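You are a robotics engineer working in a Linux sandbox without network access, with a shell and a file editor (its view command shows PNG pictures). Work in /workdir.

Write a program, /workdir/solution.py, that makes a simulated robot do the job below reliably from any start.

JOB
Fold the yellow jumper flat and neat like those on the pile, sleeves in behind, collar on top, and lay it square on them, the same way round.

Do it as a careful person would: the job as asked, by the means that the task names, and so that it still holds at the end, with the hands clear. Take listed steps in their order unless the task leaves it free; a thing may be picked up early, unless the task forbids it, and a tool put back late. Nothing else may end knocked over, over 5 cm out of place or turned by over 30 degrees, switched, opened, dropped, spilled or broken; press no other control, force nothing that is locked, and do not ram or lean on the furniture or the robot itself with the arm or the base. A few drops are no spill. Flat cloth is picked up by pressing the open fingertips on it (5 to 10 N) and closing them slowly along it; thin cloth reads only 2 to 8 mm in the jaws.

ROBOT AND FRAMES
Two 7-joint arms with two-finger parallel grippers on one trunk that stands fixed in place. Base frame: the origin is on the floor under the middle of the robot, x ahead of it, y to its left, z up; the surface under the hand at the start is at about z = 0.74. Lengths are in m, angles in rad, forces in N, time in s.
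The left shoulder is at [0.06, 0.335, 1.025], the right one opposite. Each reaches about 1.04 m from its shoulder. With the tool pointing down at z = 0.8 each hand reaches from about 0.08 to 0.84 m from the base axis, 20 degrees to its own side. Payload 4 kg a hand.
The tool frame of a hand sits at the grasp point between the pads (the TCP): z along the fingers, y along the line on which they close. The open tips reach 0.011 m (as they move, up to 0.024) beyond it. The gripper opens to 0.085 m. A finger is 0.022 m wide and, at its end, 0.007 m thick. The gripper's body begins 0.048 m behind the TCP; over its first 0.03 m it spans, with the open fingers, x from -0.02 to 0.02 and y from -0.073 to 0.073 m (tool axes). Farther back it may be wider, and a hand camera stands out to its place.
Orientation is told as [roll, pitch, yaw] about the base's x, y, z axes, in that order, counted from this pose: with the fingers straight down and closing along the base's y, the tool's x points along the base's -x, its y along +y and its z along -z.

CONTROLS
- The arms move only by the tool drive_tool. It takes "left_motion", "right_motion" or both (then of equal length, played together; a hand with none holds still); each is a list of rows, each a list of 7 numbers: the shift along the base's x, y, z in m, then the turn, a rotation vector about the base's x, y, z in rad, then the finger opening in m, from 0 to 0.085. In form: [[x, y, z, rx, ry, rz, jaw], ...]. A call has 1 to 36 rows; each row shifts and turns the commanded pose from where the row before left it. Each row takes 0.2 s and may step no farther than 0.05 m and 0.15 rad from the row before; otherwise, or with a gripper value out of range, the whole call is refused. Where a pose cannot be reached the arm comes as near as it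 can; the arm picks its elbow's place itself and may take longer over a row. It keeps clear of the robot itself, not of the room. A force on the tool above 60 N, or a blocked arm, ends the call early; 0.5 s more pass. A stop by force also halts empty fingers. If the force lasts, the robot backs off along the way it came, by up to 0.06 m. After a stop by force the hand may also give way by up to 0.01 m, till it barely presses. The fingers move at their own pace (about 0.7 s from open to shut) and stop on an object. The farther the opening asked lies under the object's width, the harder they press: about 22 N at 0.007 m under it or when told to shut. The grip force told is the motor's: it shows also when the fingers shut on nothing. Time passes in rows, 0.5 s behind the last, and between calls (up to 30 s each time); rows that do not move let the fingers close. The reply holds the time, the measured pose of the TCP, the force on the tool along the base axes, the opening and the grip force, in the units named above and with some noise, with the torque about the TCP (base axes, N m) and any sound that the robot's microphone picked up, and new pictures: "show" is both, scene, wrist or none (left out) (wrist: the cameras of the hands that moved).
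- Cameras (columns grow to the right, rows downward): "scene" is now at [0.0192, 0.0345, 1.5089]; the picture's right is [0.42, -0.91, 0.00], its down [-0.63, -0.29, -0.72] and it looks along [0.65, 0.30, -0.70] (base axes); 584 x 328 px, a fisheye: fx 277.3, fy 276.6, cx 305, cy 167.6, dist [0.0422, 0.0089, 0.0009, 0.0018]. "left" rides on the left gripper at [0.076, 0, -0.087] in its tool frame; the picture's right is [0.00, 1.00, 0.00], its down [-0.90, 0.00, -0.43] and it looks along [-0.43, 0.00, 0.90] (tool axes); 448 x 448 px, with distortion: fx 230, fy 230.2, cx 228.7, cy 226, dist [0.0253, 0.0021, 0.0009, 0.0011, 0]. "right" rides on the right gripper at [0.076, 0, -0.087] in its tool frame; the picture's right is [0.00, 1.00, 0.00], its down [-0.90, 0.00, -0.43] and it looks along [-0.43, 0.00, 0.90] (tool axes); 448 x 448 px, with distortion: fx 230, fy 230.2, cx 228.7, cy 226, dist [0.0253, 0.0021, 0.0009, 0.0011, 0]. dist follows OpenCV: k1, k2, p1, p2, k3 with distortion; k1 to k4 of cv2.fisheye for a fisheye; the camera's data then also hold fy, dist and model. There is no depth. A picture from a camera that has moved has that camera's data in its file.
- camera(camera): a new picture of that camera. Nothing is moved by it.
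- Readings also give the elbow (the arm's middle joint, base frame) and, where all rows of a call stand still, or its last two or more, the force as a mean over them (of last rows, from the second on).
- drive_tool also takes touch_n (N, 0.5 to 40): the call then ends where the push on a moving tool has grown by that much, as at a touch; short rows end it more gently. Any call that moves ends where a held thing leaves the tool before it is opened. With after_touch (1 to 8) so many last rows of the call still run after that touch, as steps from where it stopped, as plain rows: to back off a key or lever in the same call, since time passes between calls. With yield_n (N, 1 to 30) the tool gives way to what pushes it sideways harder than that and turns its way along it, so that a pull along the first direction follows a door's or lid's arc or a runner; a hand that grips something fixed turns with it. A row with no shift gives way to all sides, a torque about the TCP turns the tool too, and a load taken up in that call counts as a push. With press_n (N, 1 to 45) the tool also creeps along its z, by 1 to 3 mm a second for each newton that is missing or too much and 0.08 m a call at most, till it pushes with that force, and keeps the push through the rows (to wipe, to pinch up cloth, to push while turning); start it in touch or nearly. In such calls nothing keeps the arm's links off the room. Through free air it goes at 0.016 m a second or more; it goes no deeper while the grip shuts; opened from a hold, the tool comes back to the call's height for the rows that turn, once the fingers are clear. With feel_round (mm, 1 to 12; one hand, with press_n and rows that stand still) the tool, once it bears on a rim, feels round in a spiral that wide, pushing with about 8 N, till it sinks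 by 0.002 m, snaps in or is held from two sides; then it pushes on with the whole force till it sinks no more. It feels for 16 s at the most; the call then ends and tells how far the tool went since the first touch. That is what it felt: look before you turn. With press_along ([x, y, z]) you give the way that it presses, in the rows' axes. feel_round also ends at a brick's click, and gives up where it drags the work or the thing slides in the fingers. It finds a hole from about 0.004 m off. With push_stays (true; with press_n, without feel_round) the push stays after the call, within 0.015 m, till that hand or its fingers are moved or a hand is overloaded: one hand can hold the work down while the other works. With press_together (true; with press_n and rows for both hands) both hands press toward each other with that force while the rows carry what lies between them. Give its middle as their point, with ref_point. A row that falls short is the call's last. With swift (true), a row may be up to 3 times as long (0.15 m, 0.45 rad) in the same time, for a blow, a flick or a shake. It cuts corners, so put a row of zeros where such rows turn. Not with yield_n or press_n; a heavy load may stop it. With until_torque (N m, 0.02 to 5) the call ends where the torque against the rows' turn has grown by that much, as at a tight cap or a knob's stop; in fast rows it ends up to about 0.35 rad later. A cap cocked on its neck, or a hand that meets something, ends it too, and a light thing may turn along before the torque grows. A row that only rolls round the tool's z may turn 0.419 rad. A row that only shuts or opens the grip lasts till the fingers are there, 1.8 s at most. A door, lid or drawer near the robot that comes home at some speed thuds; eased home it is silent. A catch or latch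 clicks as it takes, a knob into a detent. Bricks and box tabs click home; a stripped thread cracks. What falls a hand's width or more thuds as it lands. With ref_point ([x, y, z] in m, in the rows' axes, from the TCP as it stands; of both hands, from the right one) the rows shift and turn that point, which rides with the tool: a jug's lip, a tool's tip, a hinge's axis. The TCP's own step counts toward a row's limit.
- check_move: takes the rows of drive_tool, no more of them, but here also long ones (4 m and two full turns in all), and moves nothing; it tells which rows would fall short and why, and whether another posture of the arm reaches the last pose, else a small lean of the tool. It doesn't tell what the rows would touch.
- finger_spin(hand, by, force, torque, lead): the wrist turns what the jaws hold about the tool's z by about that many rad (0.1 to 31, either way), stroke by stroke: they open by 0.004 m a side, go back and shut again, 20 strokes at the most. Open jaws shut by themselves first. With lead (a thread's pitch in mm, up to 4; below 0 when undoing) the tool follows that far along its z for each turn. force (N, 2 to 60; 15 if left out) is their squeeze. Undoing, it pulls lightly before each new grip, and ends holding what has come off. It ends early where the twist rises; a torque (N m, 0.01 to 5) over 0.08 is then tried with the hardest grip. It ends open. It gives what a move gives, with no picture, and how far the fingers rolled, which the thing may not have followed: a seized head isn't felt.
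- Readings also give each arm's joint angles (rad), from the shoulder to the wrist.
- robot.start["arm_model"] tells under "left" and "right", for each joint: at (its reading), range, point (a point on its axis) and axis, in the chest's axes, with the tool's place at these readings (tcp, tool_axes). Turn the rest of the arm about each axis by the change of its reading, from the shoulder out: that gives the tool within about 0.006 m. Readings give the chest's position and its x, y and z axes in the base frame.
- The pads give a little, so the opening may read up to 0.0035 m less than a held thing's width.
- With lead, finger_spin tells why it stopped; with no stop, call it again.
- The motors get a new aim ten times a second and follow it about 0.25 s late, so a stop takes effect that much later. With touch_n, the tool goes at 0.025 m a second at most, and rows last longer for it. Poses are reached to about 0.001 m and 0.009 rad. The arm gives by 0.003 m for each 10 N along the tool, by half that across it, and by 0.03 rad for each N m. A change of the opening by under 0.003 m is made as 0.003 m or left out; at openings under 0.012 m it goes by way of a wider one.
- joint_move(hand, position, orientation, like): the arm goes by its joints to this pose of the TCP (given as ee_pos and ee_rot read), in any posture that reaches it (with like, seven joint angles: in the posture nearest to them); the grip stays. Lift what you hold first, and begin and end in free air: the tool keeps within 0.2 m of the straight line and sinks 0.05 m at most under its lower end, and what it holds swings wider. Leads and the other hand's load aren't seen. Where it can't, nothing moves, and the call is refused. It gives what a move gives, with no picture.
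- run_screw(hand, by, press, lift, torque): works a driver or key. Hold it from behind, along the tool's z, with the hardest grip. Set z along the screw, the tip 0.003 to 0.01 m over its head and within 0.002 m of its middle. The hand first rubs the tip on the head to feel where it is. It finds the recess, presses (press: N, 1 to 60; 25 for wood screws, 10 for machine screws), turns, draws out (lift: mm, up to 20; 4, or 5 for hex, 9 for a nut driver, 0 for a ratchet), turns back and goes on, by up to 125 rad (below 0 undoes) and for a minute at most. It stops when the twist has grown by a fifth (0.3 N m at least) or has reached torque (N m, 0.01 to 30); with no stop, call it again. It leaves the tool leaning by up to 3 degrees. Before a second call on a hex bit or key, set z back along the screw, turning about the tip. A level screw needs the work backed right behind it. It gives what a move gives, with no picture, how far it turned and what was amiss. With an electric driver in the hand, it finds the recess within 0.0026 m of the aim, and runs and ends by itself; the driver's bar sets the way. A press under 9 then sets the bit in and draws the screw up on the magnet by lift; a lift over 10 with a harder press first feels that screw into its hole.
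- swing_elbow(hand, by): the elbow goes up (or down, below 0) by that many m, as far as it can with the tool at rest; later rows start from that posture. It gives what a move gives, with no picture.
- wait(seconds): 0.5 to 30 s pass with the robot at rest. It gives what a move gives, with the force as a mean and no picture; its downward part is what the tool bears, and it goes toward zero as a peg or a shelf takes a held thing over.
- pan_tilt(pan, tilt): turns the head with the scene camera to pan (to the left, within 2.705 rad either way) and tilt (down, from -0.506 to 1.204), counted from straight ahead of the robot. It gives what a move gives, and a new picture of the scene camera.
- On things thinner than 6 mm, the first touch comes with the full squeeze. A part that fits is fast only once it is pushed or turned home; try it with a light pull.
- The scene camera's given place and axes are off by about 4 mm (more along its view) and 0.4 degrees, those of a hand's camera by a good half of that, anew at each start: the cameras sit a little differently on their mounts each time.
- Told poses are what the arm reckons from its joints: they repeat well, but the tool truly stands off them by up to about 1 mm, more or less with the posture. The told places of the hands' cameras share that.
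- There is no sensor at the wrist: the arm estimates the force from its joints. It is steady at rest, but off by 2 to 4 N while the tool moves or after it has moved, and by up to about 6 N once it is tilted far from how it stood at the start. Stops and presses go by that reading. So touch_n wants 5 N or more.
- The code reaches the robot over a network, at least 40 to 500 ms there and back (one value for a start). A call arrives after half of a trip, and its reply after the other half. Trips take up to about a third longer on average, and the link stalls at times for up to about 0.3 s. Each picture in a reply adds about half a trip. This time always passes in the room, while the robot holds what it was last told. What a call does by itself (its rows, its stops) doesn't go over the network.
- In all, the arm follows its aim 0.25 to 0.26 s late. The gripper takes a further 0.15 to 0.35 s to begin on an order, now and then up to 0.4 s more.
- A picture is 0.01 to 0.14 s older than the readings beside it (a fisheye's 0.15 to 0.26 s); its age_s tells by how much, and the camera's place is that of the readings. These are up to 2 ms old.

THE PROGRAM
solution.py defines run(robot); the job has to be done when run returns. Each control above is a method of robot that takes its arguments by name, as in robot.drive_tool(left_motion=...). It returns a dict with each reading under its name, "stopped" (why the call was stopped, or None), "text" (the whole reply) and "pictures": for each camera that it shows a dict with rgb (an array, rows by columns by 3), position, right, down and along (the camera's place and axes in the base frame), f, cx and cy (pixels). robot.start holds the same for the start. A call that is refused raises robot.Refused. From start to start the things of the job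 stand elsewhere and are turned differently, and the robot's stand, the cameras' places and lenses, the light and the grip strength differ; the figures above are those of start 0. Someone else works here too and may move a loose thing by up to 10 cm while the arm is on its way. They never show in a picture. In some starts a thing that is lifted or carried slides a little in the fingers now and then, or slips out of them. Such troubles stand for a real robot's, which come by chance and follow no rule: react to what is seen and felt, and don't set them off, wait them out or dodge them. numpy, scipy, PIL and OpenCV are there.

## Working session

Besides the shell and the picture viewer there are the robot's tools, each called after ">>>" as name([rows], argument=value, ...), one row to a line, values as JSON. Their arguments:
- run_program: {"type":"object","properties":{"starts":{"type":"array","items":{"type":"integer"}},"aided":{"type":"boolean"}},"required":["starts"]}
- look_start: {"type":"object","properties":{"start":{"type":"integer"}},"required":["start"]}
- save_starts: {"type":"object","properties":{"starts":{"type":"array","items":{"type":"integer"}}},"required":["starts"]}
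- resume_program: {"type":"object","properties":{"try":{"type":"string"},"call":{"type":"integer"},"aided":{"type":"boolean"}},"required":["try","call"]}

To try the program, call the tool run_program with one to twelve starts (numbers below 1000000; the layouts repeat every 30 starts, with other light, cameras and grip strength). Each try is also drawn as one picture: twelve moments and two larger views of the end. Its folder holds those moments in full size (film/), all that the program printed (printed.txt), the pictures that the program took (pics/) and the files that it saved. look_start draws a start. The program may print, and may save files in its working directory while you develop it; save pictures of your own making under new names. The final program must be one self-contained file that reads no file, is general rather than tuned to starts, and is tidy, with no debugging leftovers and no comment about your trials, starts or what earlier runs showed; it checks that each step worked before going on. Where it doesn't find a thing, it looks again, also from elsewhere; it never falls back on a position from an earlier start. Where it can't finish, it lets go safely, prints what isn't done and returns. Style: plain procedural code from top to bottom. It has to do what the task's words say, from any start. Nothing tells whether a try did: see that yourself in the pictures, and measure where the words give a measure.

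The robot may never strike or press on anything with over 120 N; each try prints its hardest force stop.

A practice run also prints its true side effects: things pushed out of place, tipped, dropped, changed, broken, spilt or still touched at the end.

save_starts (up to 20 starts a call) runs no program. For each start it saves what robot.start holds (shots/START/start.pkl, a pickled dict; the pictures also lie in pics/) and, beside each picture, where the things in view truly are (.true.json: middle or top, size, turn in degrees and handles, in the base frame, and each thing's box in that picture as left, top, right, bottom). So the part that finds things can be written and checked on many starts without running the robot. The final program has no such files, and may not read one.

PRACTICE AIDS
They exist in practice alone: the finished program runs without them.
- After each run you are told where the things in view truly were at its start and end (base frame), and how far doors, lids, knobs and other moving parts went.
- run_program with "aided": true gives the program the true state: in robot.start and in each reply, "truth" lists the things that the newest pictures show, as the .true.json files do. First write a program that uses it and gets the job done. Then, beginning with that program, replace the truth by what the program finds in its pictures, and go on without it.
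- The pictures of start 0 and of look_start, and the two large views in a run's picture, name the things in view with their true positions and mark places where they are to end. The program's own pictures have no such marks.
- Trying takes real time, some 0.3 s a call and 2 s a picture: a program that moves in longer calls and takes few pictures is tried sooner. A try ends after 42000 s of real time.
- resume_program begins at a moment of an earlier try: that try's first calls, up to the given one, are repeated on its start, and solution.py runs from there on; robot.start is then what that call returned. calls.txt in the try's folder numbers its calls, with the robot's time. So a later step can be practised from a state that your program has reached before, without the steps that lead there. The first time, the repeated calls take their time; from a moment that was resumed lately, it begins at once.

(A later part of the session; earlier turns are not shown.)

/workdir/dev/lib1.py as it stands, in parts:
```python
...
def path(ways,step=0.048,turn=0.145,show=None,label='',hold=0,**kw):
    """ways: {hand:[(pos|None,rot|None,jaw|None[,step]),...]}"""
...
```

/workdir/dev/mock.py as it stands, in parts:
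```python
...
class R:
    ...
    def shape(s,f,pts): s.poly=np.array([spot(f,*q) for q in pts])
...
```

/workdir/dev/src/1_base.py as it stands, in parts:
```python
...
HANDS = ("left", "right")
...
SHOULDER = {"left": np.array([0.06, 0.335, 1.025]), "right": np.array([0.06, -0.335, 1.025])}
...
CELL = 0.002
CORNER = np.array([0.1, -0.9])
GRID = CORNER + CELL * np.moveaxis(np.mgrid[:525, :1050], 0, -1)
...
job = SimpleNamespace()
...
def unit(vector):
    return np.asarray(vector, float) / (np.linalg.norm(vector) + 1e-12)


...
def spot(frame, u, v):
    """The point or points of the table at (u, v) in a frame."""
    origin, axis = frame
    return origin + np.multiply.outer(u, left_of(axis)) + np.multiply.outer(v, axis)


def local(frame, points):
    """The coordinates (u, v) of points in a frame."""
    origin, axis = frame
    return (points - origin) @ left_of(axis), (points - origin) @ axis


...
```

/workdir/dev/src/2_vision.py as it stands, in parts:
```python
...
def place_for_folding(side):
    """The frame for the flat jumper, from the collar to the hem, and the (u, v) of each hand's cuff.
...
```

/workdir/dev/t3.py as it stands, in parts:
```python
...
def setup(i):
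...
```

```bash
cd /workdir/dev; cat build.py mock.py hooks.py; nproc
```

```text
import sys,glob,re
src=''.join(open(f).read() for f in sorted(glob.glob('/workdir/dev/src/[1-9]_*.py')))
if len(sys.argv)>1 and sys.argv[1]=='final':
    src=''.join(l for l in src.splitlines(True) if not l.rstrip().endswith('#DEV'))
else:
    src=src.replace('job = SimpleNamespace()\n','job = SimpleNamespace()\n'+open('/workdir/dev/src/0_dev.py').read(),1)
open(sys.argv[2] if len(sys.argv)>2 else '/workdir/solution.py','w').write(src)
# kinematic mock with a drawn scene: finds plain bugs and unreachable rows
import sys,os,pickle,glob,json,traceback; sys.path.insert(0,'/workdir/dev'); os.makedirs('/tmp/mock',exist_ok=True); os.chdir('/tmp/mock')
import sol; from sol import *
sol.keep=lambda *a:None; sol.draw=lambda *a:None
class R:
    class Refused(Exception): pass
    def __init__(s,i):
        s.start=pickle.load(open(f'/workdir/shots/{i}/start.pkl','rb'))
        t=json.load(open(glob.glob(f'/workdir/shots/{i}/pics/*scene.true.json')[0])); t=t['things'] if isinstance(t,dict) else t
        h=[x for x in t if x['name']=='yellow jumper'][0]; p=max([x for x in t if 'folded' in x['name']],key=lambda x:x['centre'][2])
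        s.pile=(np.array(p['centre'][:2]),toward(np.radians(p['yaw']+90))); find_table([s.start['pictures']['scene']]); P=GRID[job.table]; s.lo,s.hi=P.min(0),P.max(0)
        if s.hi[1]-s.lo[1]<1.1: s.hi[1]=s.lo[1]+1.2
        s.p={k:np.array(s.start[k+'_ee_pos']) for k in HANDS}; s.q={k:Rotation.from_euler('xyz',s.start[k+'_ee_rot']) for k in HANDS}; s.g={k:.085 for k in HANDS}
        s.scene=dict(s.start['pictures']['scene']); s.t=0; s.worst={}; s.near={}; s.awake=0; s.band=None
        f=(np.array(h['centre'][:2]),s.pile[1]); s.shape(f,[(.09,.09),(-.07,.09),(-.07,.08),(-.15,.08),(-.15,.03),(-.07,.03),(-.07,-.09),(.09,-.09)])
    def shape(s,f,pts): s.poly=np.array([spot(f,*q) for q in pts])
    def sym(s,f,pts): s.shape(f,pts+[(-u,v) for u,v in pts[::-1]])
    def render(s,pic):
        H,W=pic['rgb'].shape[:2]; x,y=np.meshgrid((np.arange(W)-pic['cx'])/pic['f'],(np.arange(H)-pic['cy'])/pic['fy']); r=np.hypot(x,y)+1e-9
        if pic['model']=='fisheye':
            t=r/(1+.042*r*r); t=r/(1+.042*t*t+.009*t**4); d=np.stack([x/r*np.sin(t),y/r*np.sin(t),np.cos(t)],-1)
        else: k=1+pic['dist'][0]*r*r*.95; d=np.stack([x/k,y/k,x*0+1],-1)
        d=d@np.array([pic['right'],pic['down'],pic['along']]); hit=lambda z:pic['position'][:2]+d[...,:2]*((z-pic['position'][2])/np.minimum(d[...,2],-1e-3))[...,None]
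        im=np.full((H,W,3),40,np.uint8); P=hit(TABLE); im[((P>s.lo)&(P<s.hi)).all(-1)]=(85,130,105)
        m=np.zeros(GRID.shape[:2],np.uint8); cv2.fillPoly(m,[((s.poly-CORNER)/CELL)[:,::-1].round().astype(np.int32)],1); im[lookup(m,hit(TABLE+.004))>0]=(175,130,50)
        if s.band:
            u,v=local(s.band,hit(.752)); im[(abs(u)<.08)&((abs(abs(v+.015)-.026)<.003)|(abs(v+.015)/.019+abs(u%.031-.0155)/.014<1))]=(225,210,180)
        for z in (.745,.76,.775,.791):
            u,v=local(s.pile,hit(z)); im[np.maximum(abs(u),abs(v))<.084]=(175,130,50)
        im[(abs(u)<.084)&((abs(abs(v+.015)-.026)<.003)|(abs(v+.015)/.019+abs(u%.031-.0155)/.014<1))]=(225,210,180)
        for k in HANDS:
            if s.g[k]==0 and s.p[k][2]>1.4:
                a=project(pic,np.array([s.p[k]-[0,0,.3],s.p[k]-[0,0,.7]])).astype(int); cv2.line(im,tuple(a[0].tolist()),tuple(a[1].tolist()),(175,130,50),12)
        return dict(pic,rgb=im)
    def pic(s,c):
        if c=='scene': return s.render(s.scene)
        T=s.q[c].as_matrix()@np.diag([-1,1,-1.]); return s.render(dict(s.start['pictures'][c],position=s.p[c]+T@[.076,0,-.087],right=T@[0,1,0],down=T@unit([-.9,0,-.43]),along=T@unit([-.43,0,.9])))
    def reply(s,cams=()):
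        r=dict(stopped=None,text='',time_s=s.t,pictures={c:s.pic(c) for c in cams})
        for k in HANDS: r.update({k+'_ee_pos':s.p[k].tolist(),k+'_ee_rot':s.q[k].as_euler('xyz').tolist(),k+'_force':[0,0,8*(s.p[k][2]<.775)],k+'_finger_gap':max(s.g[k],.003),k+'_finger_force':20,k+'_joint angles':[0,.5,0,1.3,0,1.3,0]})
        return r
    def balls(s,k):
        T=s.q[k].as_matrix()@np.diag([-1,1,-1.]); w=.042+s.g[k]*.36
        B=np.array([[0,0,.012,.012],[0,w-.02,-.06,.024],[0,.02-w,-.06,.024],[0,0,-.1,.045],[.076,.028,-.097,.02],[.076,-.028,-.097,.02]]+[[0,0,-z,.047] for z in (.16,.22,.28,.31)])
        P=s.p[k]+B[:,:3]@T.T; w=P[-1]-SHOULDER[k]; d=np.linalg.norm(w); el=np.arcsin(w[2]/d)-np.arccos(np.clip((d*d+.314**2-.42**2)/(2*d*.314),-1,1))
        f=np.r_[unit(w[:2])*np.cos(el),np.sin(el)]; return np.r_[P,P[-1]-np.outer([.08,.16,.24,.31],f)],np.r_[B[:,3],[.05]*4],d
    def drive_tool(s,show='none',**kw):
        M={k:kw[k+'_motion'] for k in HANDS if k+'_motion' in kw}; n=len(next(iter(M.values()))); assert 1<=n<=36; c=caller(3)
        if 0 in s.g.values(): s.awake+=n*.2+.8
        for i in range(n):
            for k in M:
                r=np.array(M[k][i]); assert np.linalg.norm(r[:3])<=(.15 if kw.get('swift') else .05) and np.linalg.norm(r[3:6])<=(.45 if kw.get('swift') else .15) and 0<=r[6]<=.085,r
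                s.p[k]=s.p[k]+r[:3]; s.q[k]=Rotation.from_rotvec(r[3:6])*s.q[k]; s.g[k]=r[6]
            A,B=s.balls('left'),s.balls('right'); gap=(np.linalg.norm(A[0][:,None]-B[0],axis=-1)-A[1][:,None]-B[1]).min()
            if gap<.012: s.near[c+' arms']=min(s.near.get(c+' arms',1),round(gap,3))
            for k,(P,rad,d) in zip(HANDS,(A,B)):
                if d>.728: s.worst[c]=max(s.worst.get(c,0),round(d,3))
                u,v=local(s.pile,P[:,:2]); g=(np.hypot(np.hypot(np.maximum(abs(u)-.1,0),np.maximum(abs(v)-.1,0)),np.maximum(P[:,2]-.791,0))-rad)[c.startswith(('lay_on_pile','clear_pile')):].min()
                if g<.005: s.near[c+' pile']=min(s.near.get(c+' pile',1),round(g,3))
                g=(P[1:,2]-rad[1:]).min()-TABLE
                if g<.005: s.near[c+' table']=min(s.near.get(c+' table',1),round(g,3))
        s.t+=n*.2+.5; return s.reply({'none':[],'wrist':list(M),'scene':['scene']}[show] if show=='wrist' and 'close_on' not in c else [])
    def joint_move(s,hand,position,orientation,like): s.p[hand]=np.array(position); s.q[hand]=Rotation.from_euler('xyz',orientation); return s.reply()
    def pan_tilt(s,pan,tilt):
        a=np.r_[toward(pan)*np.cos(tilt),-np.sin(tilt)]; r=np.r_[-left_of(toward(pan)),0]; s.scene.update(along=a,right=r,down=np.cross(a,r)); return s.reply()
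    def camera(s,camera): return dict(pictures={camera:s.pic(camera)})
def caller(k):
    f=sys._getframe(k-1)
    while f.f_code.co_name in('move','carry','<dictcomp>','<listcomp>'): f=f.f_back
    n=f.f_code.co_name
    while f.f_code.co_name in('pinch','turn_over','let_go','pinch_end','close_on','_co','new','press_on','hover'): f=f.f_back
    return n if n==f.f_code.co_name else f.f_code.co_name+'.'+n
def after(name,fn):
    if not hasattr(sol,name): return
    old=getattr(sol,name)
    def new(*a,**k): r=old(*a,**k); fn(r,*a); return r
    setattr(sol,name,new)
L={}
exec(open('/workdir/dev/hooks.py').read())
for i in map(int,sys.argv[1:]):
    open('log.txt','w'); rb=R(i)
    try: sol.run(rb)
    except Exception: traceback.print_exc()
    print(i,'t',round(rb.t),'held',round(rb.awake),'far',{k:float(v) for k,v in rb.worst.items()},'near',{k:float(v) for k,v in rb.near.items()})
def _trail(r,*a): L.update(trail=r); rb.sym(r,[(.022,-.04),(.05,.2),(.05,.3)])
after('place_for_trail',_trail)
after('place_for_folding',lambda r,*a:L.update(body=r[0],cuffs={int(np.sign(c[0])):c[1]<.2 for c in r[1].values()}))
def both(): rb.shape(L['body'],L[1]+[(-u,v) for u,v in L[-1][::-1]])
def _lb(r,*a):
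    for s in (1,-1): L[s]=[(.125,-.045),(.135,.045)]+([(.365,.115),(.36,.16)] if L['cuffs'][s] else [(.335,.275),(.3,.3)])+[(.14,.165)]
    both()
after('lay_by_cuffs',_lb)
ZF=[(.08,.365),(.085,.17),(.27,.22),(.29,.19),(.085,.07),(.08,.02),(.047,0)]
ZR=[(.08,.365),(.085,.17),(.28,.16),(.29,.12),(.085,.05),(.08,.02),(.047,0)]
ST=[(.08,.365),(.085,.17),(.08,.02),(.047,0)]
def _oo(r,*a):
    for s in (1,-1): L[s]=[(.125,.365),(.145,.15)]+([(.36,.16),(.365,.115)] if L['cuffs'][s] else [(.3,.28),(.335,.255)])+[(.128,.04),(.047,0)]
    both()
after('open_out',_oo)
def _ff(r,j,side,v): Z=ZR if L['cuffs'][side] else ZF; L[side]=Z if v>.2 else [(.12,.365)]+Z[1:]; both()
after('fold_flap',_ff)
def _fs(r,j,side): L[side]=ST; both()
after('flip_sleeve',_fs)
def _pk(f): rb.sym(f,[(.08,.09),(.085,-.09)]); rb.band=f
after('fold_in_half',lambda r,*a:_pk((job.middle,L['body'][1])))
def _sl(r,f,g,*a):
    if rb.band: _pk(g)
    else: L['body']=(spot(g,0,-LENGTH/2),g[1]); both()
    rb.near['slide%d'%len(rb.near)]=round(np.linalg.norm(f[0]-g[0]),2)
after('slide',_sl)
def _lf(r,*a): rb.sym((np.zeros(2),np.ones(2)),[(.01,0),(.01,.01)]); rb.band=None
_old=sol.close_on
def _co(g):
    _old(g)
    if rb.band: _lf(0)
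sol.close_on=_co
2
```

```bash
cd /workdir/dev; ls ../shots; python3 build.py dev /workdir/dev/sol.py; (timeout 560 python3 mock.py 0 9 15 8 13 20 26 14 5 2 24 25 7 10 2>&1 | grep -v '^real') 
```

```text
0
1
10
11
12
13
14
15
16
17
18
19
2
20
21
22
23
24
25
26
27
28
29
3
4
5
6
7
8
9
the jumper does not lie flat
Not done: the jumper does not lie folded on the pile.
0 t 491 held 314 far {} near {'open_by_cuffs.press_on pile': 0.002, 'open_by_cuffs.close_on pile': 0.002}
The jumper lies folded on the pile.
9 t 305 held 104 far {} near {'open_by_cuffs.press_on pile': -0.0, 'open_by_cuffs.close_on pile': -0.0, 'fold_in_half pile': -0.012, 'slide3': 0.1}
The jumper lies folded on the pile.
15 t 333 held 104 far {'fold_flap.hover': 0.729, 'fold_in_half.hover': 0.728} near {'open_by_cuffs.press_on pile': -0.004, 'open_by_cuffs.close_on pile': -0.006, 'slide2': 0.03, 'slide3': 0.11}
The jumper lies folded on the pile.
8 t 320 held 100 far {} near {'slide0': 0.05, 'slide1': 0.13}
The jumper lies folded on the pile.
13 t 327 held 102 far {} near {'slide0': 0.04, 'slide1': 0.16}
The jumper lies folded on the pile.
20 t 324 held 100 far {} near {'slide0': 0.08, 'slide1': 0.16, 'lift_packet.press_on pile': 0.003, 'lift_packet.close_on pile': 0.004}
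The jumper lies folded on the pile.
26 t 301 held 100 far {} near {'slide0': 0.09}
The jumper lies folded on the pile.
14 t 263 held 102 far {} near {'fold_in_half.let_go arms': 0.011}
The jumper lies folded on the pile.
5 t 260 held 102 far {} near {'fold_in_half arms': 0.011, 'fold_in_half.let_go arms': 0.011}
The jumper lies folded on the pile.
2 t 269 held 103 far {} near {}
The jumper lies folded on the pile.
24 t 275 held 103 far {} near {}
The jumper lies folded on the pile.
25 t 261 held 101 far {} near {}
The jumper lies folded on the pile.
7 t 265 held 103 far {} near {}
The jumper lies folded on the pile.
10 t 294 held 102 far {} near {'slide0': 0.05}
```

```bash
cd /workdir/dev; python3 mock.py 0 2>&1 | grep -v '^real'; grep -v '| left\|| right\|  pic' /tmp/mock/log.txt | head -60
```

```text
the jumper does not lie flat
Not done: the jumper does not lie folded on the pile.
0 t 491 held 314 far {} near {'open_by_cuffs.press_on pile': 0.002, 'open_by_cuffs.close_on pile': 0.002}
{'layout': 0}
set_posture t=0.0 real=0  | l [0.42 0.5  1.08] err 0.000 F[0, 0, 0] gap 85.0/20 j[0.0, 0.5, 0.0, 1.3, 0.0, 1.3, 0.0]
set_posture t=0.0 real=0  | r [ 0.42 -0.5   1.08] err 0.000 F[0, 0, 0] gap 85.0/20 j[0.0, 0.5, 0.0, 1.3, 0.0, 1.3, 0.0]
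park t=2.1 real=0  | l [0.33  0.837 1.06 ] err 0.000 F[0, 0, 0] gap 85.0/20 j[0.0, 0.5, 0.0, 1.3, 0.0, 1.3, 0.0] | r [ 0.33 -0.5   1.06] err 0.000 F[0, 0, 0] gap 85.0/20 j[0.0, 0.5, 0.0, 1.3, 0.0, 1.3, 0.0]
measure_pile t=6.0 real=0  | l [0.476 0.108 1.02 ] err 0.000 F[0, 0, 0] gap 85.0/20 j[0.0, 0.5, 0.0, 1.3, 0.0, 1.3, 0.0]
park t=9.7 real=0  | l [0.33  0.837 1.06 ] err 0.000 F[0, 0, 0] gap 85.0/20 j[0.0, 0.5, 0.0, 1.3, 0.0, 1.3, 0.0] | r [ 0.33 -0.5   1.06] err 0.000 F[0, 0, 0] gap 85.0/20 j[0.0, 0.5, 0.0, 1.3, 0.0, 1.3, 0.0]
pile (array([0.54 , 0.083]), array([0.961, 0.277]))
look t=12.4 real=1  | l [0.471 0.416 1.14 ] err 0.000 F[0, 0, 0] gap 85.0/20 j[0.0, 0.5, 0.0, 1.3, 0.0, 1.3, 0.0]
park t=15.3 real=1  | l [0.33  0.95  1.061] err 0.000 F[0, 0, 0] gap 85.0/20 j[0.0, 0.5, 0.0, 1.3, 0.0, 1.3, 0.0] | r [ 0.33 -0.5   1.06] err 0.000 F[0, 0, 0] gap 85.0/20 j[0.0, 0.5, 0.0, 1.3, 0.0, 1.3, 0.0]
hem [0.618 0.433 0.236] score 0.9197
body (array([0.442, 0.391]), array([0.972, 0.234])) 0.184 white 0.0
hover t=20.4 real=1  | r [0.614 0.314 0.811] err 0.000 F[0, 0, 0] gap 56.0/20 j[0.0, 0.5, 0.0, 1.3, 0.0, 1.3, 0.0]
shift [-0. -0.] agreement 0.88112783
press_on t=21.5 real=1  | r [0.614 0.314 0.759] err 0.000 F[0, 0, 8] gap 56.0/20 j[0.0, 0.5, 0.0, 1.3, 0.0, 1.3, 0.0]
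close_on t=23.0 real=1  | r [0.614 0.314 0.763] err 0.000 F[0, 0, 8] gap 3.0/20 j[0.0, 0.5, 0.0, 1.3, 0.0, 1.3, 0.0]
close_on t=23.7 real=1  | r [0.614 0.314 0.771] err 0.000 F[0, 0, 8] gap 3.0/20 j[0.0, 0.5, 0.0, 1.3, 0.0, 1.3, 0.0]
GRIP r 3.0 lean 0.87 yaw off -0.30
place (np.float64(1.5692326497421598), (array([0.724, 0.168]), array([ 0.383, -0.924])))
take_lowest_end t=27.4 real=1  | r [0.732 0.15  1.191] err 0.000 F[0, 0, 0] gap 3.0/20 j[0.0, 0.5, 0.0, 1.3, 0.0, 1.3, 0.0]
take_lowest_end t=30.3 real=1  | r [0.732 0.15  1.51 ] err 0.000 F[0, 0, 0] gap 3.0/20 j[0.0, 0.5, 0.0, 1.3, 0.0, 1.3, 0.0]
take_lowest_end t=33.0 real=1  | r [ 0.854 -0.146  1.201] err 0.000 F[0, 0, 0] gap 3.0/20 j[0.0, 0.5, 0.0, 1.3, 0.0, 1.3, 0.0]
trail 0.72 -0.0403
hover t=37.9 real=2  | l [0.717 0.185 0.811] err 0.000 F[0, 0, 0] gap 56.0/20 j[0.0, 0.5, 0.0, 1.3, 0.0, 1.3, 0.0]
shift [-0.002 -0.   ] agreement 0.76137006
press_on t=39.0 real=2  | l [0.715 0.185 0.758] err 0.000 F[0, 0, 8] gap 56.0/20 j[0.0, 0.5, 0.0, 1.3, 0.0, 1.3, 0.0]
close_on t=40.5 real=2  | l [0.715 0.185 0.762] err 0.000 F[0, 0, 8] gap 3.0/20 j[0.0, 0.5, 0.0, 1.3, 0.0, 1.3, 0.0]
close_on t=41.2 real=2  | l [0.715 0.185 0.77 ] err 0.000 F[0, 0, 8] gap 3.0/20 j[0.0, 0.5, 0.0, 1.3, 0.0, 1.3, 0.0]
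GRIP l 3.0 lean 0.00 yaw off 0.00
place (np.float64(14.02590163579808), (array([0.616, 0.348]), array([ 0.924, -0.383])))
place (np.float64(10.034129803549442), (array([0.424, 0.468]), array([ 0.866, -0.5  ])))
place (np.float64(8.776371452150958), (array([0.64, 0.36]), array([ 0.866, -0.5  ])))
cuffs (array([0.64, 0.36]), array([ 0.866, -0.5  ])) {'left': (0.345, 0.14), 'right': (-0.315, 0.28)}
lay_by_cuffs t=45.5 real=6  | l [0.731 0.677 1.161] err 0.000 F[0, 0, 0] gap 3.0/20 j[0.0, 0.5, 0.0, 1.3, 0.0, 1.3, 0.0] | r [0.411 0.123 1.16 ] err 0.000 F[0, 0, 0] gap 3.0/20 j[0.0, 0.5, 0.0, 1.3, 0.0, 1.3, 0.0]
lay_by_cuffs t=49.0 real=6  | l [0.921 0.585 0.776] err 0.000 F[0, 0, 0] gap 3.0/20 j[0.0, 0.5, 0.0, 1.3, 0.0, 1.3, 0.0] | r [ 0.724 -0.053  0.769] err 0.000 F[0, 0, 8] gap 3.0/20 j[0.0, 0.5, 0.0, 1.3, 0.0, 1.3, 0.0]
let_go t=51.1 real=6  | l [0.921 0.585 0.891] err 0.000 F[0, 0, 0] gap 40.0/20 j[0.0, 0.5, 0.0, 1.3, 0.0, 1.3, 0.0] | r [ 0.724 -0.053  0.891] err 0.000 F[0, 0, 0] gap 40.0/20 j[0.0, 0.5, 0.0, 1.3, 0.0, 1.3, 0.0]
park t=54.6 real=6  | l [0.33 0.85 1.06] err 0.000 F[0, 0, 0] gap 85.0/20 j[0.0, 0.5, 0.0, 1.3, 0.0, 1.3, 0.0] | r [ 0.33 -0.5   1.06] err 0.000 F[0, 0, 0] gap 85.0/20 j[0.0, 0.5, 0.0, 1.3, 0.0, 1.3, 0.0]
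look t=58.3 real=6  | l [0.689 0.279 1.14 ] err 0.000 F[0, 0, 0] gap 85.0/20 j[0.0, 0.5, 0.0, 1.3, 0.0, 1.3, 0.0]
park t=61.6 real=6  | l [0.33  0.824 1.06 ] err 0.000 F[0, 0, 0] gap 85.0/20 j[0.0, 0.5, 0.0, 1.3, 0.0, 1.3, 0.0] | r [ 0.33 -0.5   1.06] err 0.000 F[0, 0, 0] gap 85.0/20 j[0.0, 0.5, 0.0, 1.3, 0.0, 1.3, 0.0]
hem [0.901 0.483 5.765] score 0.7001
body (array([0.814, 0.532]), array([ 0.869, -0.495])) 0.0 white 0.0
hover t=66.9 real=7  | l [ 0.722 -0.034  0.811] err 0.000 F[0, 0, 0] gap 56.0/20 j[0.0, 0.5, 0.0, 1.3, 0.0, 1.3, 0.0]
shift [-0. -0.] agreement 0.8740897
press_on t=68.0 real=7  | l [ 0.722 -0.034  0.76 ] err 0.000 F[0, 0, 8] gap 56.0/20 j[0.0, 0.5, 0.0, 1.3, 0.0, 1.3, 0.0]
close_on t=69.5 real=7  | l [ 0.722 -0.034  0.764] err 0.000 F[0, 0, 8] gap 3.0/20 j[0.0, 0.5, 0.0, 1.3, 0.0, 1.3, 0.0]
close_on t=70.2 real=7  | l [ 0.722 -0.034  0.772] err 0.000 F[0, 0, 8] gap 3.0/20 j[0.0, 0.5, 0.0, 1.3, 0.0, 1.3, 0.0]
GRIP l 3.0 lean 0.27 yaw off 0.00
place (np.float64(0.2103439634144893), (array([0.412, 0.264]), array([0.131, 0.991])))
take_lowest_end t=74.3 real=7  | l [0.415 0.284 1.191] err 0.000 F[0, 0, 0] gap 3.0/20 j[0.0, 0.5, 0.0, 1.3, 0.0, 1.3, 0.0]
take_lowest_end t=77.2 real=7  | l [0.415 0.284 1.511] err 0.000 F[0, 0, 0] gap 3.0/20 j[0.0, 0.5, 0.0, 1.3, 0.0, 1.3, 0.0]
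take_lowest_end t=79.9 real=7  | l [0.456 0.601 1.2  ] err 0.000 F[0, 0, 0] gap 3.0/20 j[0.0, 0.5, 0.0, 1.3, 0.0, 1.3, 0.0]
trail 0.72 -0.0403
hover t=84.6 real=7  | r [0.409 0.246 0.81 ] err 0.000 F[0, 0, 0] gap 56.0/20 j[0.0, 0.5, 0.0, 1.3, 0.0, 1.3, 0.0]
shift [-0. -0.] agreement 0.8906172
press_on t=85.7 real=7  | r [0.409 0.246 0.758] err 0.000 F[0, 0, 8] gap 56.0/20 j[0.0, 0.5, 0.0, 1.3, 0.0, 1.3, 0.0]
close_on t=87.2 real=7  | r [0.409 0.246 0.762] err 0.000 F[0, 0, 8] gap 3.0/20 j[0.0, 0.5, 0.0, 1.3, 0.0, 1.3, 0.0]
close_on t=87.9 real=7  | r [0.409 0.246 0.77 ] err 0.000 F[0, 0, 8] gap 3.0/20 j[0.0, 0.5, 0.0, 1.3, 0.0, 1.3, 0.0]
GRIP r 3.0 lean 0.00 yaw off -0.00
place (np.float64(14.035076203999287), (array([0.616, 0.348]), array([ 0.924, -0.383])))
place (np.float64(10.113649379186576), (array([0.424, 0.468]), array([ 0.866, -0.5  ])))
place (np.float64(8.777910265230293), (array([0.64, 0.36]), array([ 0.866, -0.5  ])))
```

```bash
cd /workdir/dev; python3 mock.py 9 2>&1 | grep -v '^real'; grep -v '| left\|| right\|  pic' /tmp/mock/log.txt | head -60; grep fold_in_half /tmp/mock/log.txt
```

```text
The jumper lies folded on the pile.
9 t 305 held 104 far {} near {'open_by_cuffs.press_on pile': -0.0, 'open_by_cuffs.close_on pile': -0.0, 'fold_in_half pile': -0.012, 'slide3': 0.1}
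{'layout': 9}
set_posture t=0.0 real=0  | l [0.42 0.5  1.08] err 0.000 F[0, 0, 0] gap 85.0/20 j[0.0, 0.5, 0.0, 1.3, 0.0, 1.3, 0.0]
set_posture t=0.0 real=0  | r [ 0.42 -0.5   1.08] err 0.000 F[0, 0, 0] gap 85.0/20 j[0.0, 0.5, 0.0, 1.3, 0.0, 1.3, 0.0]
park t=2.1 real=0  | l [0.33 0.81 1.06] err 0.000 F[0, 0, 0] gap 85.0/20 j[0.0, 0.5, 0.0, 1.3, 0.0, 1.3, 0.0] | r [ 0.33 -0.5   1.06] err 0.000 F[0, 0, 0] gap 85.0/20 j[0.0, 0.5, 0.0, 1.3, 0.0, 1.3, 0.0]
measure_pile t=5.2 real=0  | l [0.311 0.237 1.02 ] err 0.000 F[0, 0, 0] gap 85.0/20 j[0.0, 0.5, 0.0, 1.3, 0.0, 1.3, 0.0]
park t=8.1 real=0  | l [0.33 0.81 1.06] err 0.000 F[0, 0, 0] gap 85.0/20 j[0.0, 0.5, 0.0, 1.3, 0.0, 1.3, 0.0] | r [ 0.33 -0.5   1.06] err 0.000 F[0, 0, 0] gap 85.0/20 j[0.0, 0.5, 0.0, 1.3, 0.0, 1.3, 0.0]
pile (array([0.375, 0.221]), array([ 0.999, -0.053]))
look t=10.4 real=1  | l [0.396 0.449 1.14 ] err 0.000 F[0, 0, 0] gap 85.0/20 j[0.0, 0.5, 0.0, 1.3, 0.0, 1.3, 0.0]
park t=13.1 real=1  | l [0.33 0.95 1.06] err 0.000 F[0, 0, 0] gap 85.0/20 j[0.0, 0.5, 0.0, 1.3, 0.0, 1.3, 0.0] | r [ 0.33 -0.5   1.06] err 0.000 F[0, 0, 0] gap 85.0/20 j[0.0, 0.5, 0.0, 1.3, 0.0, 1.3, 0.0]
hem [0.536 0.453 6.201] score 0.847
body (array([0.357, 0.467]), array([ 0.997, -0.082])) 0.183 white 0.0
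hover t=18.2 real=1  | r [0.498 0.346 0.811] err 0.000 F[0, 0, 0] gap 56.0/20 j[0.0, 0.5, 0.0, 1.3, 0.0, 1.3, 0.0]
shift [-0. -0.] agreement 0.8424614
press_on t=19.3 real=1  | r [0.498 0.346 0.761] err 0.000 F[0, 0, 8] gap 56.0/20 j[0.0, 0.5, 0.0, 1.3, 0.0, 1.3, 0.0]
close_on t=20.8 real=1  | r [0.498 0.346 0.765] err 0.000 F[0, 0, 8] gap 3.0/20 j[0.0, 0.5, 0.0, 1.3, 0.0, 1.3, 0.0]
close_on t=21.5 real=1  | r [0.498 0.346 0.773] err 0.000 F[0, 0, 8] gap 3.0/20 j[0.0, 0.5, 0.0, 1.3, 0.0, 1.3, 0.0]
GRIP r 3.0 lean 0.45 yaw off 0.00
place (np.float64(0.4094370969000804), (array([0.58 , 0.216]), array([ 0.131, -0.991])))
take_lowest_end t=24.6 real=2  | r [0.583 0.196 1.19 ] err 0.000 F[0, 0, 0] gap 3.0/20 j[0.0, 0.5, 0.0, 1.3, 0.0, 1.3, 0.0]
take_lowest_end t=27.5 real=2  | r [0.583 0.196 1.51 ] err 0.000 F[0, 0, 0] gap 3.0/20 j[0.0, 0.5, 0.0, 1.3, 0.0, 1.3, 0.0]
take_lowest_end t=30.2 real=2  | r [ 0.624 -0.121  1.2  ] err 0.000 F[0, 0, 0] gap 3.0/20 j[0.0, 0.5, 0.0, 1.3, 0.0, 1.3, 0.0]
trail 0.72 -0.0405
hover t=34.7 real=2  | l [0.577 0.234 0.81 ] err 0.000 F[0, 0, 0] gap 56.0/20 j[0.0, 0.5, 0.0, 1.3, 0.0, 1.3, 0.0]
shift [-0. -0.] agreement 0.8406315
press_on t=35.8 real=2  | l [0.577 0.234 0.758] err 0.000 F[0, 0, 8] gap 56.0/20 j[0.0, 0.5, 0.0, 1.3, 0.0, 1.3, 0.0]
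close_on t=37.3 real=2  | l [0.577 0.234 0.762] err 0.000 F[0, 0, 8] gap 3.0/20 j[0.0, 0.5, 0.0, 1.3, 0.0, 1.3, 0.0]
close_on t=38.0 real=2  | l [0.577 0.234 0.77 ] err 0.000 F[0, 0, 8] gap 3.0/20 j[0.0, 0.5, 0.0, 1.3, 0.0, 1.3, 0.0]
GRIP l 3.0 lean 0.00 yaw off 0.00
place (np.float64(4.942565721586593), (array([0.544, 0.204]), array([ 0.991, -0.131])))
place (np.float64(5.616951029564994), (array([0.508, 0.444]), array([ 0.924, -0.383])))
place (np.float64(4.602889898106925), (array([0.544, 0.204]), array([ 0.991, -0.131])))
cuffs (array([0.544, 0.204]), array([ 0.991, -0.131])) {'left': (0.315, 0.28), 'right': (-0.315, 0.28)}
lay_by_cuffs t=42.5 real=7  | l [0.506 0.532 1.16 ] err 0.000 F[0, 0, 0] gap 3.0/20 j[0.0, 0.5, 0.0, 1.3, 0.0, 1.3, 0.0] | r [ 0.423 -0.103  1.161] err 0.000 F[0, 0, 0] gap 3.0/20 j[0.0, 0.5, 0.0, 1.3, 0.0, 1.3, 0.0]
lay_by_cuffs t=45.8 real=7  | l [0.856 0.479 0.773] err 0.000 F[0, 0, 8] gap 3.0/20 j[0.0, 0.5, 0.0, 1.3, 0.0, 1.3, 0.0] | r [ 0.778 -0.145  0.771] err 0.000 F[0, 0, 8] gap 3.0/20 j[0.0, 0.5, 0.0, 1.3, 0.0, 1.3, 0.0]
let_go t=47.9 real=7  | l [0.856 0.479 0.891] err 0.000 F[0, 0, 0] gap 40.0/20 j[0.0, 0.5, 0.0, 1.3, 0.0, 1.3, 0.0] | r [ 0.778 -0.145  0.891] err 0.000 F[0, 0, 0] gap 40.0/20 j[0.0, 0.5, 0.0, 1.3, 0.0, 1.3, 0.0]
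park t=52.2 real=7  | l [0.33  0.738 1.061] err 0.000 F[0, 0, 0] gap 85.0/20 j[0.0, 0.5, 0.0, 1.3, 0.0, 1.3, 0.0] | r [ 0.33  -0.5    1.061] err 0.000 F[0, 0, 0] gap 85.0/20 j[0.0, 0.5, 0.0, 1.3, 0.0, 1.3, 0.0]
look t=55.7 real=7  | l [0.625 0.183 1.14 ] err 0.000 F[0, 0, 0] gap 85.0/20 j[0.0, 0.5, 0.0, 1.3, 0.0, 1.3, 0.0]
park t=58.8 real=7  | l [0.33  0.718 1.061] err 0.000 F[0, 0, 0] gap 85.0/20 j[0.0, 0.5, 0.0, 1.3, 0.0, 1.3, 0.0] | r [ 0.33 -0.5   1.06] err 0.000 F[0, 0, 0] gap 85.0/20 j[0.0, 0.5, 0.0, 1.3, 0.0, 1.3, 0.0]
hem [0.5   0.21  3.009] score 0.7882
body (array([0.71 , 0.182]), array([-0.991,  0.132])) 0.214 white 0.0
hover t=62.9 real=7  | l [0.521 0.314 0.81 ] err 0.000 F[0, 0, 0] gap 38.0/20 j[0.0, 0.5, 0.0, 1.3, 0.0, 1.3, 0.0] | r [0.493 0.104 0.81 ] err 0.000 F[0, 0, 0] gap 38.0/20 j[0.0, 0.5, 0.0, 1.3, 0.0, 1.3, 0.0]
shift [-0. -0.] agreement 0.8766972
shift [-0. -0.] agreement 0.89485705
press_on t=64.0 real=7  | l [0.521 0.314 0.762] err 0.000 F[0, 0, 8] gap 38.0/20 j[0.0, 0.5, 0.0, 1.3, 0.0, 1.3, 0.0] | r [0.493 0.104 0.762] err 0.000 F[0, 0, 8] gap 38.0/20 j[0.0, 0.5, 0.0, 1.3, 0.0, 1.3, 0.0]
close_on t=65.5 real=7  | l [0.54  0.312 0.763] err 0.000 F[0, 0, 8] gap 3.0/20 j[0.0, 0.5, 0.0, 1.3, 0.0, 1.3, 0.0] | r [0.512 0.102 0.763] err 0.000 F[0, 0, 8] gap 3.0/20 j[0.0, 0.5, 0.0, 1.3, 0.0, 1.3, 0.0]
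close_on t=66.2 real=7  | l [0.54  0.312 0.771] err 0.000 F[0, 0, 8] gap 3.0/20 j[0.0, 0.5, 0.0, 1.3, 0.0, 1.3, 0.0] | r [0.512 0.102 0.771] err 0.000 F[0, 0, 8] gap 3.0/20 j[0.0, 0.5, 0.0, 1.3, 0.0, 1.3, 0.0]
GRIP l 3.0 lean 0.03 yaw off -0.00 r 3.0 lean 0.03 yaw off 0.00
turn_over t=69.7 real=7  | l [0.928 0.265 0.776] err 0.000 F[0, 0, 0] gap 3.0/20 j[0.0, 0.5, 0.0, 1.3, 0.0, 1.3, 0.0] | r [0.897 0.036 0.778] err 0.000 F[0, 0, 0] gap 3.0/20 j[0.0, 0.5, 0.0, 1.3, 0.0, 1.3, 0.0]
let_go t=71.8 real=7  | l [0.947 0.262 0.891] err 0.000 F[0, 0, 0] gap 22.0/20 j[0.0, 0.5, 0.0, 1.3, 0.0, 1.3, 0.0] | r [0.917 0.033 0.891] err 0.000 F[0, 0, 0] gap 22.0/20 j[0.0, 0.5, 0.0, 1.3, 0.0, 1.3, 0.0]
park t=75.7 real=7  | l [0.33  0.718 1.061] err 0.000 F[0, 0, 0] gap 85.0/20 j[0.0, 0.5, 0.0, 1.3, 0.0, 1.3, 0.0] | r [ 0.33  -0.5    1.061] err 0.000 F[0, 0, 0] gap 85.0/20 j[0.0, 0.5, 0.0, 1.3, 0.0, 1.3, 0.0]
look t=79.2 real=7  | l [0.677 0.184 1.14 ] err 0.000 F[0, 0, 0] gap 85.0/20 j[0.0, 0.5, 0.0, 1.3, 0.0, 1.3, 0.0]
park t=82.5 real=7  | l [0.33  0.72  1.061] err 0.000 F[0, 0, 0] gap 85.0/20 j[0.0, 0.5, 0.0, 1.3, 0.0, 1.3, 0.0] | r [ 0.33  -0.5    1.061] err 0.000 F[0, 0, 0] gap 85.0/20 j[0.0, 0.5, 0.0, 1.3, 0.0, 1.3, 0.0]
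hem [0.908 0.156 6.146] score 0.9478
body (array([0.542, 0.205]), array([ 0.991, -0.134])) 0.369 white 0.0
hover t=85.8 real=7  | l [0.669 0.324 0.811] err 0.000 F[0, 0, 0] gap 36.0/20 j[0.0, 0.5, 0.0, 1.3, 0.0, 1.3, 0.0]
shift [-0. -0.] agreement 0.98091155
press_on t=86.9 real=7  | l [0.669 0.324 0.762] err 0.000 F[0, 0, 8] gap 36.0/20 j[0.0, 0.5, 0.0, 1.3, 0.0, 1.3, 0.0]
close_on t=88.4 real=8  | l [0.667 0.307 0.763] err 0.000 F[0, 0, 8] gap 3.0/20 j[0.0, 0.5, 0.0, 1.3, 0.0, 1.3, 0.0]
close_on t=89.1 real=8  | l [0.667 0.307 0.771] err 0.000 F[0, 0, 8] gap 3.0/20 j[0.0, 0.5, 0.0, 1.3, 0.0, 1.3, 0.0]
GRIP l 3.0 lean 0.03 yaw off 0.00
fold_in_half t=225.4 real=10  | r [0.567 0.129 0.778] err 0.000 F[0, 0, 0] gap 3.0/20 j[0.0, 0.5, 0.0, 1.3, 0.0, 1.3, 0.0]
fold_in_half t=237.5 real=10  | l [0.717 0.252 0.78 ] err 0.000 F[0, 0, 0] gap 3.0/20 j[0.0, 0.5, 0.0, 1.3, 0.0, 1.3, 0.0] | r [0.698 0.11  0.78 ] err 0.000 F[0, 0, 0] gap 3.0/20 j[0.0, 0.5, 0.0, 1.3, 0.0, 1.3, 0.0]
```

```bash
cd /workdir/dev; cat t3.py; ls ../runs/008_start0 | head -30; grep -v '| l\|| r\|  pic' ../runs/008_start0/log.txt | head -30
```

```text
import sys,pickle,glob,json; sys.path.insert(0,'/workdir/dev')
from sol import *
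import sol; sol.log=lambda *a:None
def setup(i):
    s=pickle.load(open(f'/workdir/shots/{i}/start.pkl','rb')); P=s['pictures']
    t=json.load(open(glob.glob(f'/workdir/shots/{i}/pics/*scene.true.json')[0])); t=t['things'] if isinstance(t,dict) else t
    h=[x for x in t if x['name']=='yellow jumper'][0]; p=max([x for x in t if 'folded' in x['name']],key=lambda x:x['centre'][2])
    find_table([P['scene']]); job.middle=np.array(h['centre'][:2]); job.pile=(np.array(p['centre'][:2]),toward(np.radians(p['yaw']+90)))
    G=GRID[job.table]; lo,hi=G.min(0),G.max(0)
    if hi[1]-lo[1]<1.15: hi[1]=lo[1]+1.2
    if hi[0]-lo[0]<.68: lo[0]=hi[0]-.7
    job.table=((GRID>lo+.005)&(GRID<hi-.005)).all(-1); job.free=job.table&~((GRID[...,0]>hi[0]-.14)&(GRID[...,1]<lo[1]+.16))
    u,v=local(job.pile,GRID); free=job.free&(np.maximum(abs(u),abs(v))>.095); job.room=CELL*(ndimage.distance_transform_edt(free)-ndimage.distance_transform_edt(~free)); job.lo,job.hi=lo,hi
if __name__=='__main__':
  for i in (0,3,8,9,13,15,20,26,27,29,11,4):
    setup(i); O=GRID[::5,::5][job.table[::5,::5]]; res={}
    for name,angs in (('std',[.78]),('var',[0.1,.3,.55,.78,1.0,1.2])):
        best=(9,)
        for a in np.radians(np.arange(-90,60,5)):
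            f=(O,toward(a)); R=lambda u,v:lookup(job.room,spot(f,u,v))
            room=np.min([R(u,v) for u in(-.14,-.07,0,.07,.14) for v in (-.05,.05,.15,.25,.365)],0)
            sl={}
            for s in(1,-1):
                sl[s]=np.array([np.min([R(s*(.134+t*np.cos(b)),.1+t*np.sin(b))-w for t,w in((.05,.055),(.12,.045),(.19,.035),(.26,.025))],0) for b in angs])
            room=np.minimum(room,np.minimum(sl[1].max(0),sl[-1].max(0)))
            d0=distance('right',spot(f,-.105,-.02)); d1=distance('right',spot(f,-.11,.35)); dl=distance('left',spot(f,.11,.35))
            c=np.max([d0+.08,d1,dl],0)+9*(room<.015); k=np.argmin(c)
            if c[k]<best[0]: best=(c[k].round(3),O[k].round(2),round(np.degrees(a)),'start %.2f end %.2f left %.2f'%(d0[k],d1[k],dl[k]),angs[np.argmax(sl[-1][:,k])])
        print(i,name,job.lo.round(2),job.hi.round(2),best)
001_caller_scene.json
001_caller_scene.png
002_caller_left.json
002_caller_left.png
003_caller_left.json
003_caller_left.png
004_caller_scene.json
004_caller_scene.png
005_caller_left.json
005_caller_left.png
005_cloth.npz
006_caller_right.json
006_caller_right.png
007_caller_right.json
007_caller_right.png
008_caller_scene.json
008_caller_scene.png
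009_caller_scene.json
009_caller_scene.png
010_caller_left.json
010_caller_left.png
011_caller_left.json
011_caller_left.png
012_caller_scene.json
012_caller_scene.png
013_caller_scene.json
013_caller_scene.png
014_caller_right.json
014_caller_right.png
015_caller_right.json
{'twist': 2, 'T': 1, 'layout': 0}
pile (array([0.539, 0.081]), array([0.96 , 0.279])) top 0.7672 foot [0.003 0.003]
hem [0.436 0.478 2.119] score 0.5277
shift [ 0.002 -0.   ] agreement 0.85085195
place (np.float64(0.6531904567154406), (array([0.404, 0.444]), array([ 0.259, -0.966])), 1)
length 0.5295
end (array([0.478, 0.524]), array([0.233, 0.972])) (np.float64(0.09205475834616847), np.float64(-0.05765778177753003))
shift [-0.   -0.01] agreement 0.81325173
place (np.float64(0.16060174615402642), (array([0.42 , 0.268]), array([0.131, 0.991])), 1)
length 0.7693
end (array([0.432, 0.321]), array([-0.064, -0.998])) (np.float64(-0.004851753249399569), np.float64(0.05453597267877807))
shift [ 0.002 -0.006] agreement 0.84788877
place (np.float64(1.4424396992761512), (array([0.628, 0.396]), array([1., 0.])), 1)
hem [0.665 0.429 0.027] score 0.9526
body (array([0.457, 0.423]), array([1.   , 0.027])) 0.209 white 0.0116
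shift [-0. -0.] agreement 0.82914114
shift [-0.    -0.002] agreement 0.88306695
SETBACK a pinch took no cloth
hem [0.666 0.427 0.017] score 0.9616
body (array([0.459, 0.423]), array([1.   , 0.017])) 0.208 white 0.0114
shift [-0. -0.] agreement 0.8380086
shift [-0.    -0.002] agreement 0.8881501
place (np.float64(6.21501835568465), (array([0.564, 0.412]), array([ 0.866, -0.5  ])), 1)
hem [0.856 0.243 5.668] score 0.9615
body (array([0.56 , 0.446]), array([ 0.825, -0.565])) 0.357 white 0.0001
cuff 1 None None None
pile (array([0.538, 0.082]), array([0.962, 0.275])) top 0.7709 foot [0.007 0.007]
cuff -1 None None None
out -0.2043 0.0849
shift [-0. -0.] agreement 0.87224007
```

View /workdir/start0/pics/000_scene.png

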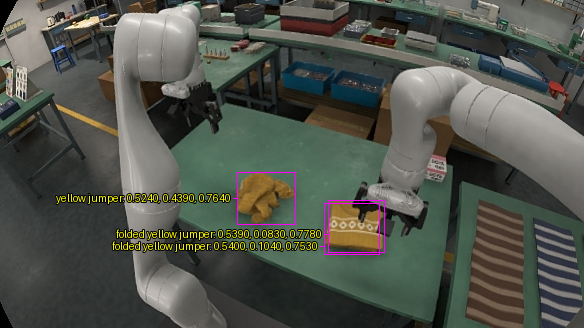

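```bash
cd /workdir/dev; cat > t6.py <<'E'
import sys; sys.path.insert(0,'/workdir/dev')
from t3 import *
tiles=[]
for i in map(int,sys.argv[1:]):
    setup(i)
    u,v=local(job.pile,GRID); free=job.free&(np.maximum(abs(u),abs(v))>.103); job.room=CELL*(ndimage.distance_transform_edt(free)-ndimage.distance_transform_edt(~free))
    side = 1 if job.pile[1] @ unit(job.pile[0]) > 0 else -1
    costs=[]; sol.log=lambda *a:costs.append(round(float(a[1][0]),1)) if a[0]=='place' else None
    place,cuffs=place_for_folding(side)
    im=np.full(GRID.shape[:2]+(3,),30,np.uint8); im[job.free]=(105,130,85); im[np.maximum(abs(u),abs(v))<.085]=(50,130,175)
    px=lambda p:((np.array(p)-CORNER)/CELL)[...,::-1].round().astype(np.int32)
    cv2.polylines(im,[px([spot(place,*q) for q in [(.125,.365),(.145,.15),(.128,.04),(.047,0),(-.047,0),(-.128,.04),(-.145,.15),(-.125,.365)]])],True,(0,255,255),2)
    for h,c in cuffs.items(): cv2.line(im,tuple(px(spot(place,*c)).tolist()),tuple(px(spot(place,np.sign(c[0])*.134,.11)).tolist()),(0,255,255),25)
    for h in HANDS:
        for r in (.7,.93): cv2.circle(im,tuple(px(SHOULDER[h][:2]).tolist()),int(r/CELL),(255,255,255) if h=='left' else (0,0,255),1)
    cv2.arrowedLine(im,tuple(px(job.pile[0]).tolist()),tuple(px(job.pile[0]+.08*job.pile[1]).tolist()),(0,0,0),2)
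    im=np.ascontiguousarray(im[::-1,::-1][:, :800]); cv2.putText(im,f'{i} {costs}',(5,25),0,.8,(255,255,255),2); tiles.append(cv2.resize(im,None,fx=.6,fy=.6,interpolation=cv2.INTER_AREA))
    print(i,costs,place,cuffs)
while len(tiles)%3: tiles.append(tiles[0]*0)
cv2.imwrite('o.png',np.vstack([np.hstack(tiles[k:k+3]) for k in range(0,len(tiles),3)]))
E
python3 t6.py 0 3 9 15 8 13 20 26 29
```

```text
0 [13.6, 10.0, 9.2] (array([0.628, 0.324]), array([ 0.924, -0.383])) {'left': (0.345, 0.14), 'right': (-0.315, 0.28)}
3 [16.9, 14.3, 12.2] (array([0.604, 0.372]), array([ 0.924, -0.383])) {'left': (0.345, 0.14), 'right': (-0.315, 0.28)}
9 [5.4, 5.6, 4.8] (array([0.496, 0.444]), array([ 0.924, -0.383])) {'left': (0.315, 0.28), 'right': (-0.315, 0.28)}
15 [14.6, 6.6, 14.6] (array([0.448, 0.444]), array([ 0.866, -0.5  ])) {'left': (0.315, 0.28), 'right': (-0.345, 0.14)}
8 [3.4, 4.3, 3.3] (array([0.436, 0.36 ]), array([1., 0.])) {'left': (0.315, 0.28), 'right': (-0.315, 0.28)}
13 [2.9, 3.9, 2.9] (array([0.352, 0.396]), array([0.991, 0.131])) {'left': (0.315, 0.28), 'right': (-0.315, 0.28)}
20 [2.6, 5.5, 2.6] (array([0.34 , 0.408]), array([0.991, 0.131])) {'left': (0.315, 0.28), 'right': (-0.315, 0.28)}
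26 [4.0, 2.4, 3.9] (array([0.424, 0.372]), array([ 0.924, -0.383])) {'left': (0.315, 0.28), 'right': (-0.345, 0.14)}
29 [2.6, 1.3, 2.5] (array([0.352, 0.372]), array([ 0.924, -0.383])) {'left': (0.315, 0.28), 'right': (-0.345, 0.14)}
```

View /workdir/dev/o.png

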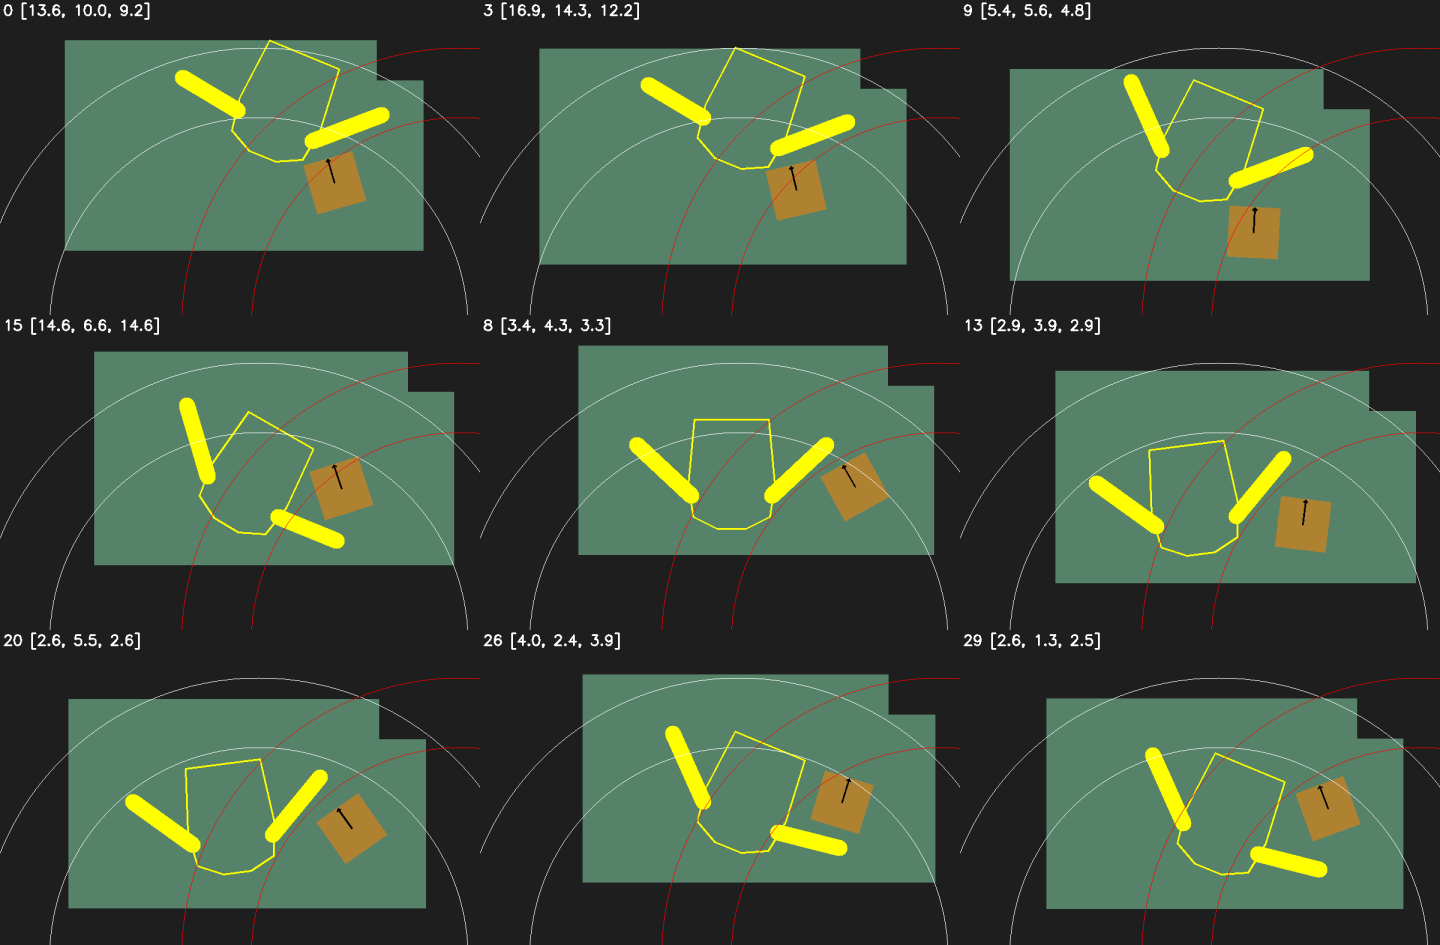

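```bash
cd /workdir/dev; cat > /tmp/dbg.py <<'E'
import re
s=open('/workdir/dev/mock.py').read().replace("L={}\n","""L={}
N=[0]
def _d(c):
    N[0]+=1
    if N[0]==2:
        im=np.zeros(GRID.shape[:2]+(3,),np.uint8); im[c.chart==0]=128; im[c.mask]=(0,200,255); cv2.imwrite('/workdir/dev/o.png',np.hstack([cv2.resize(im[::-1,::-1][:,100:625],(448,448)),c.picture['rgb'][...,::-1]])); sys.exit()
sol.draw=_d
""")
exec(s)
E
python3 /tmp/dbg.py 0
```

```text
(no output)
```

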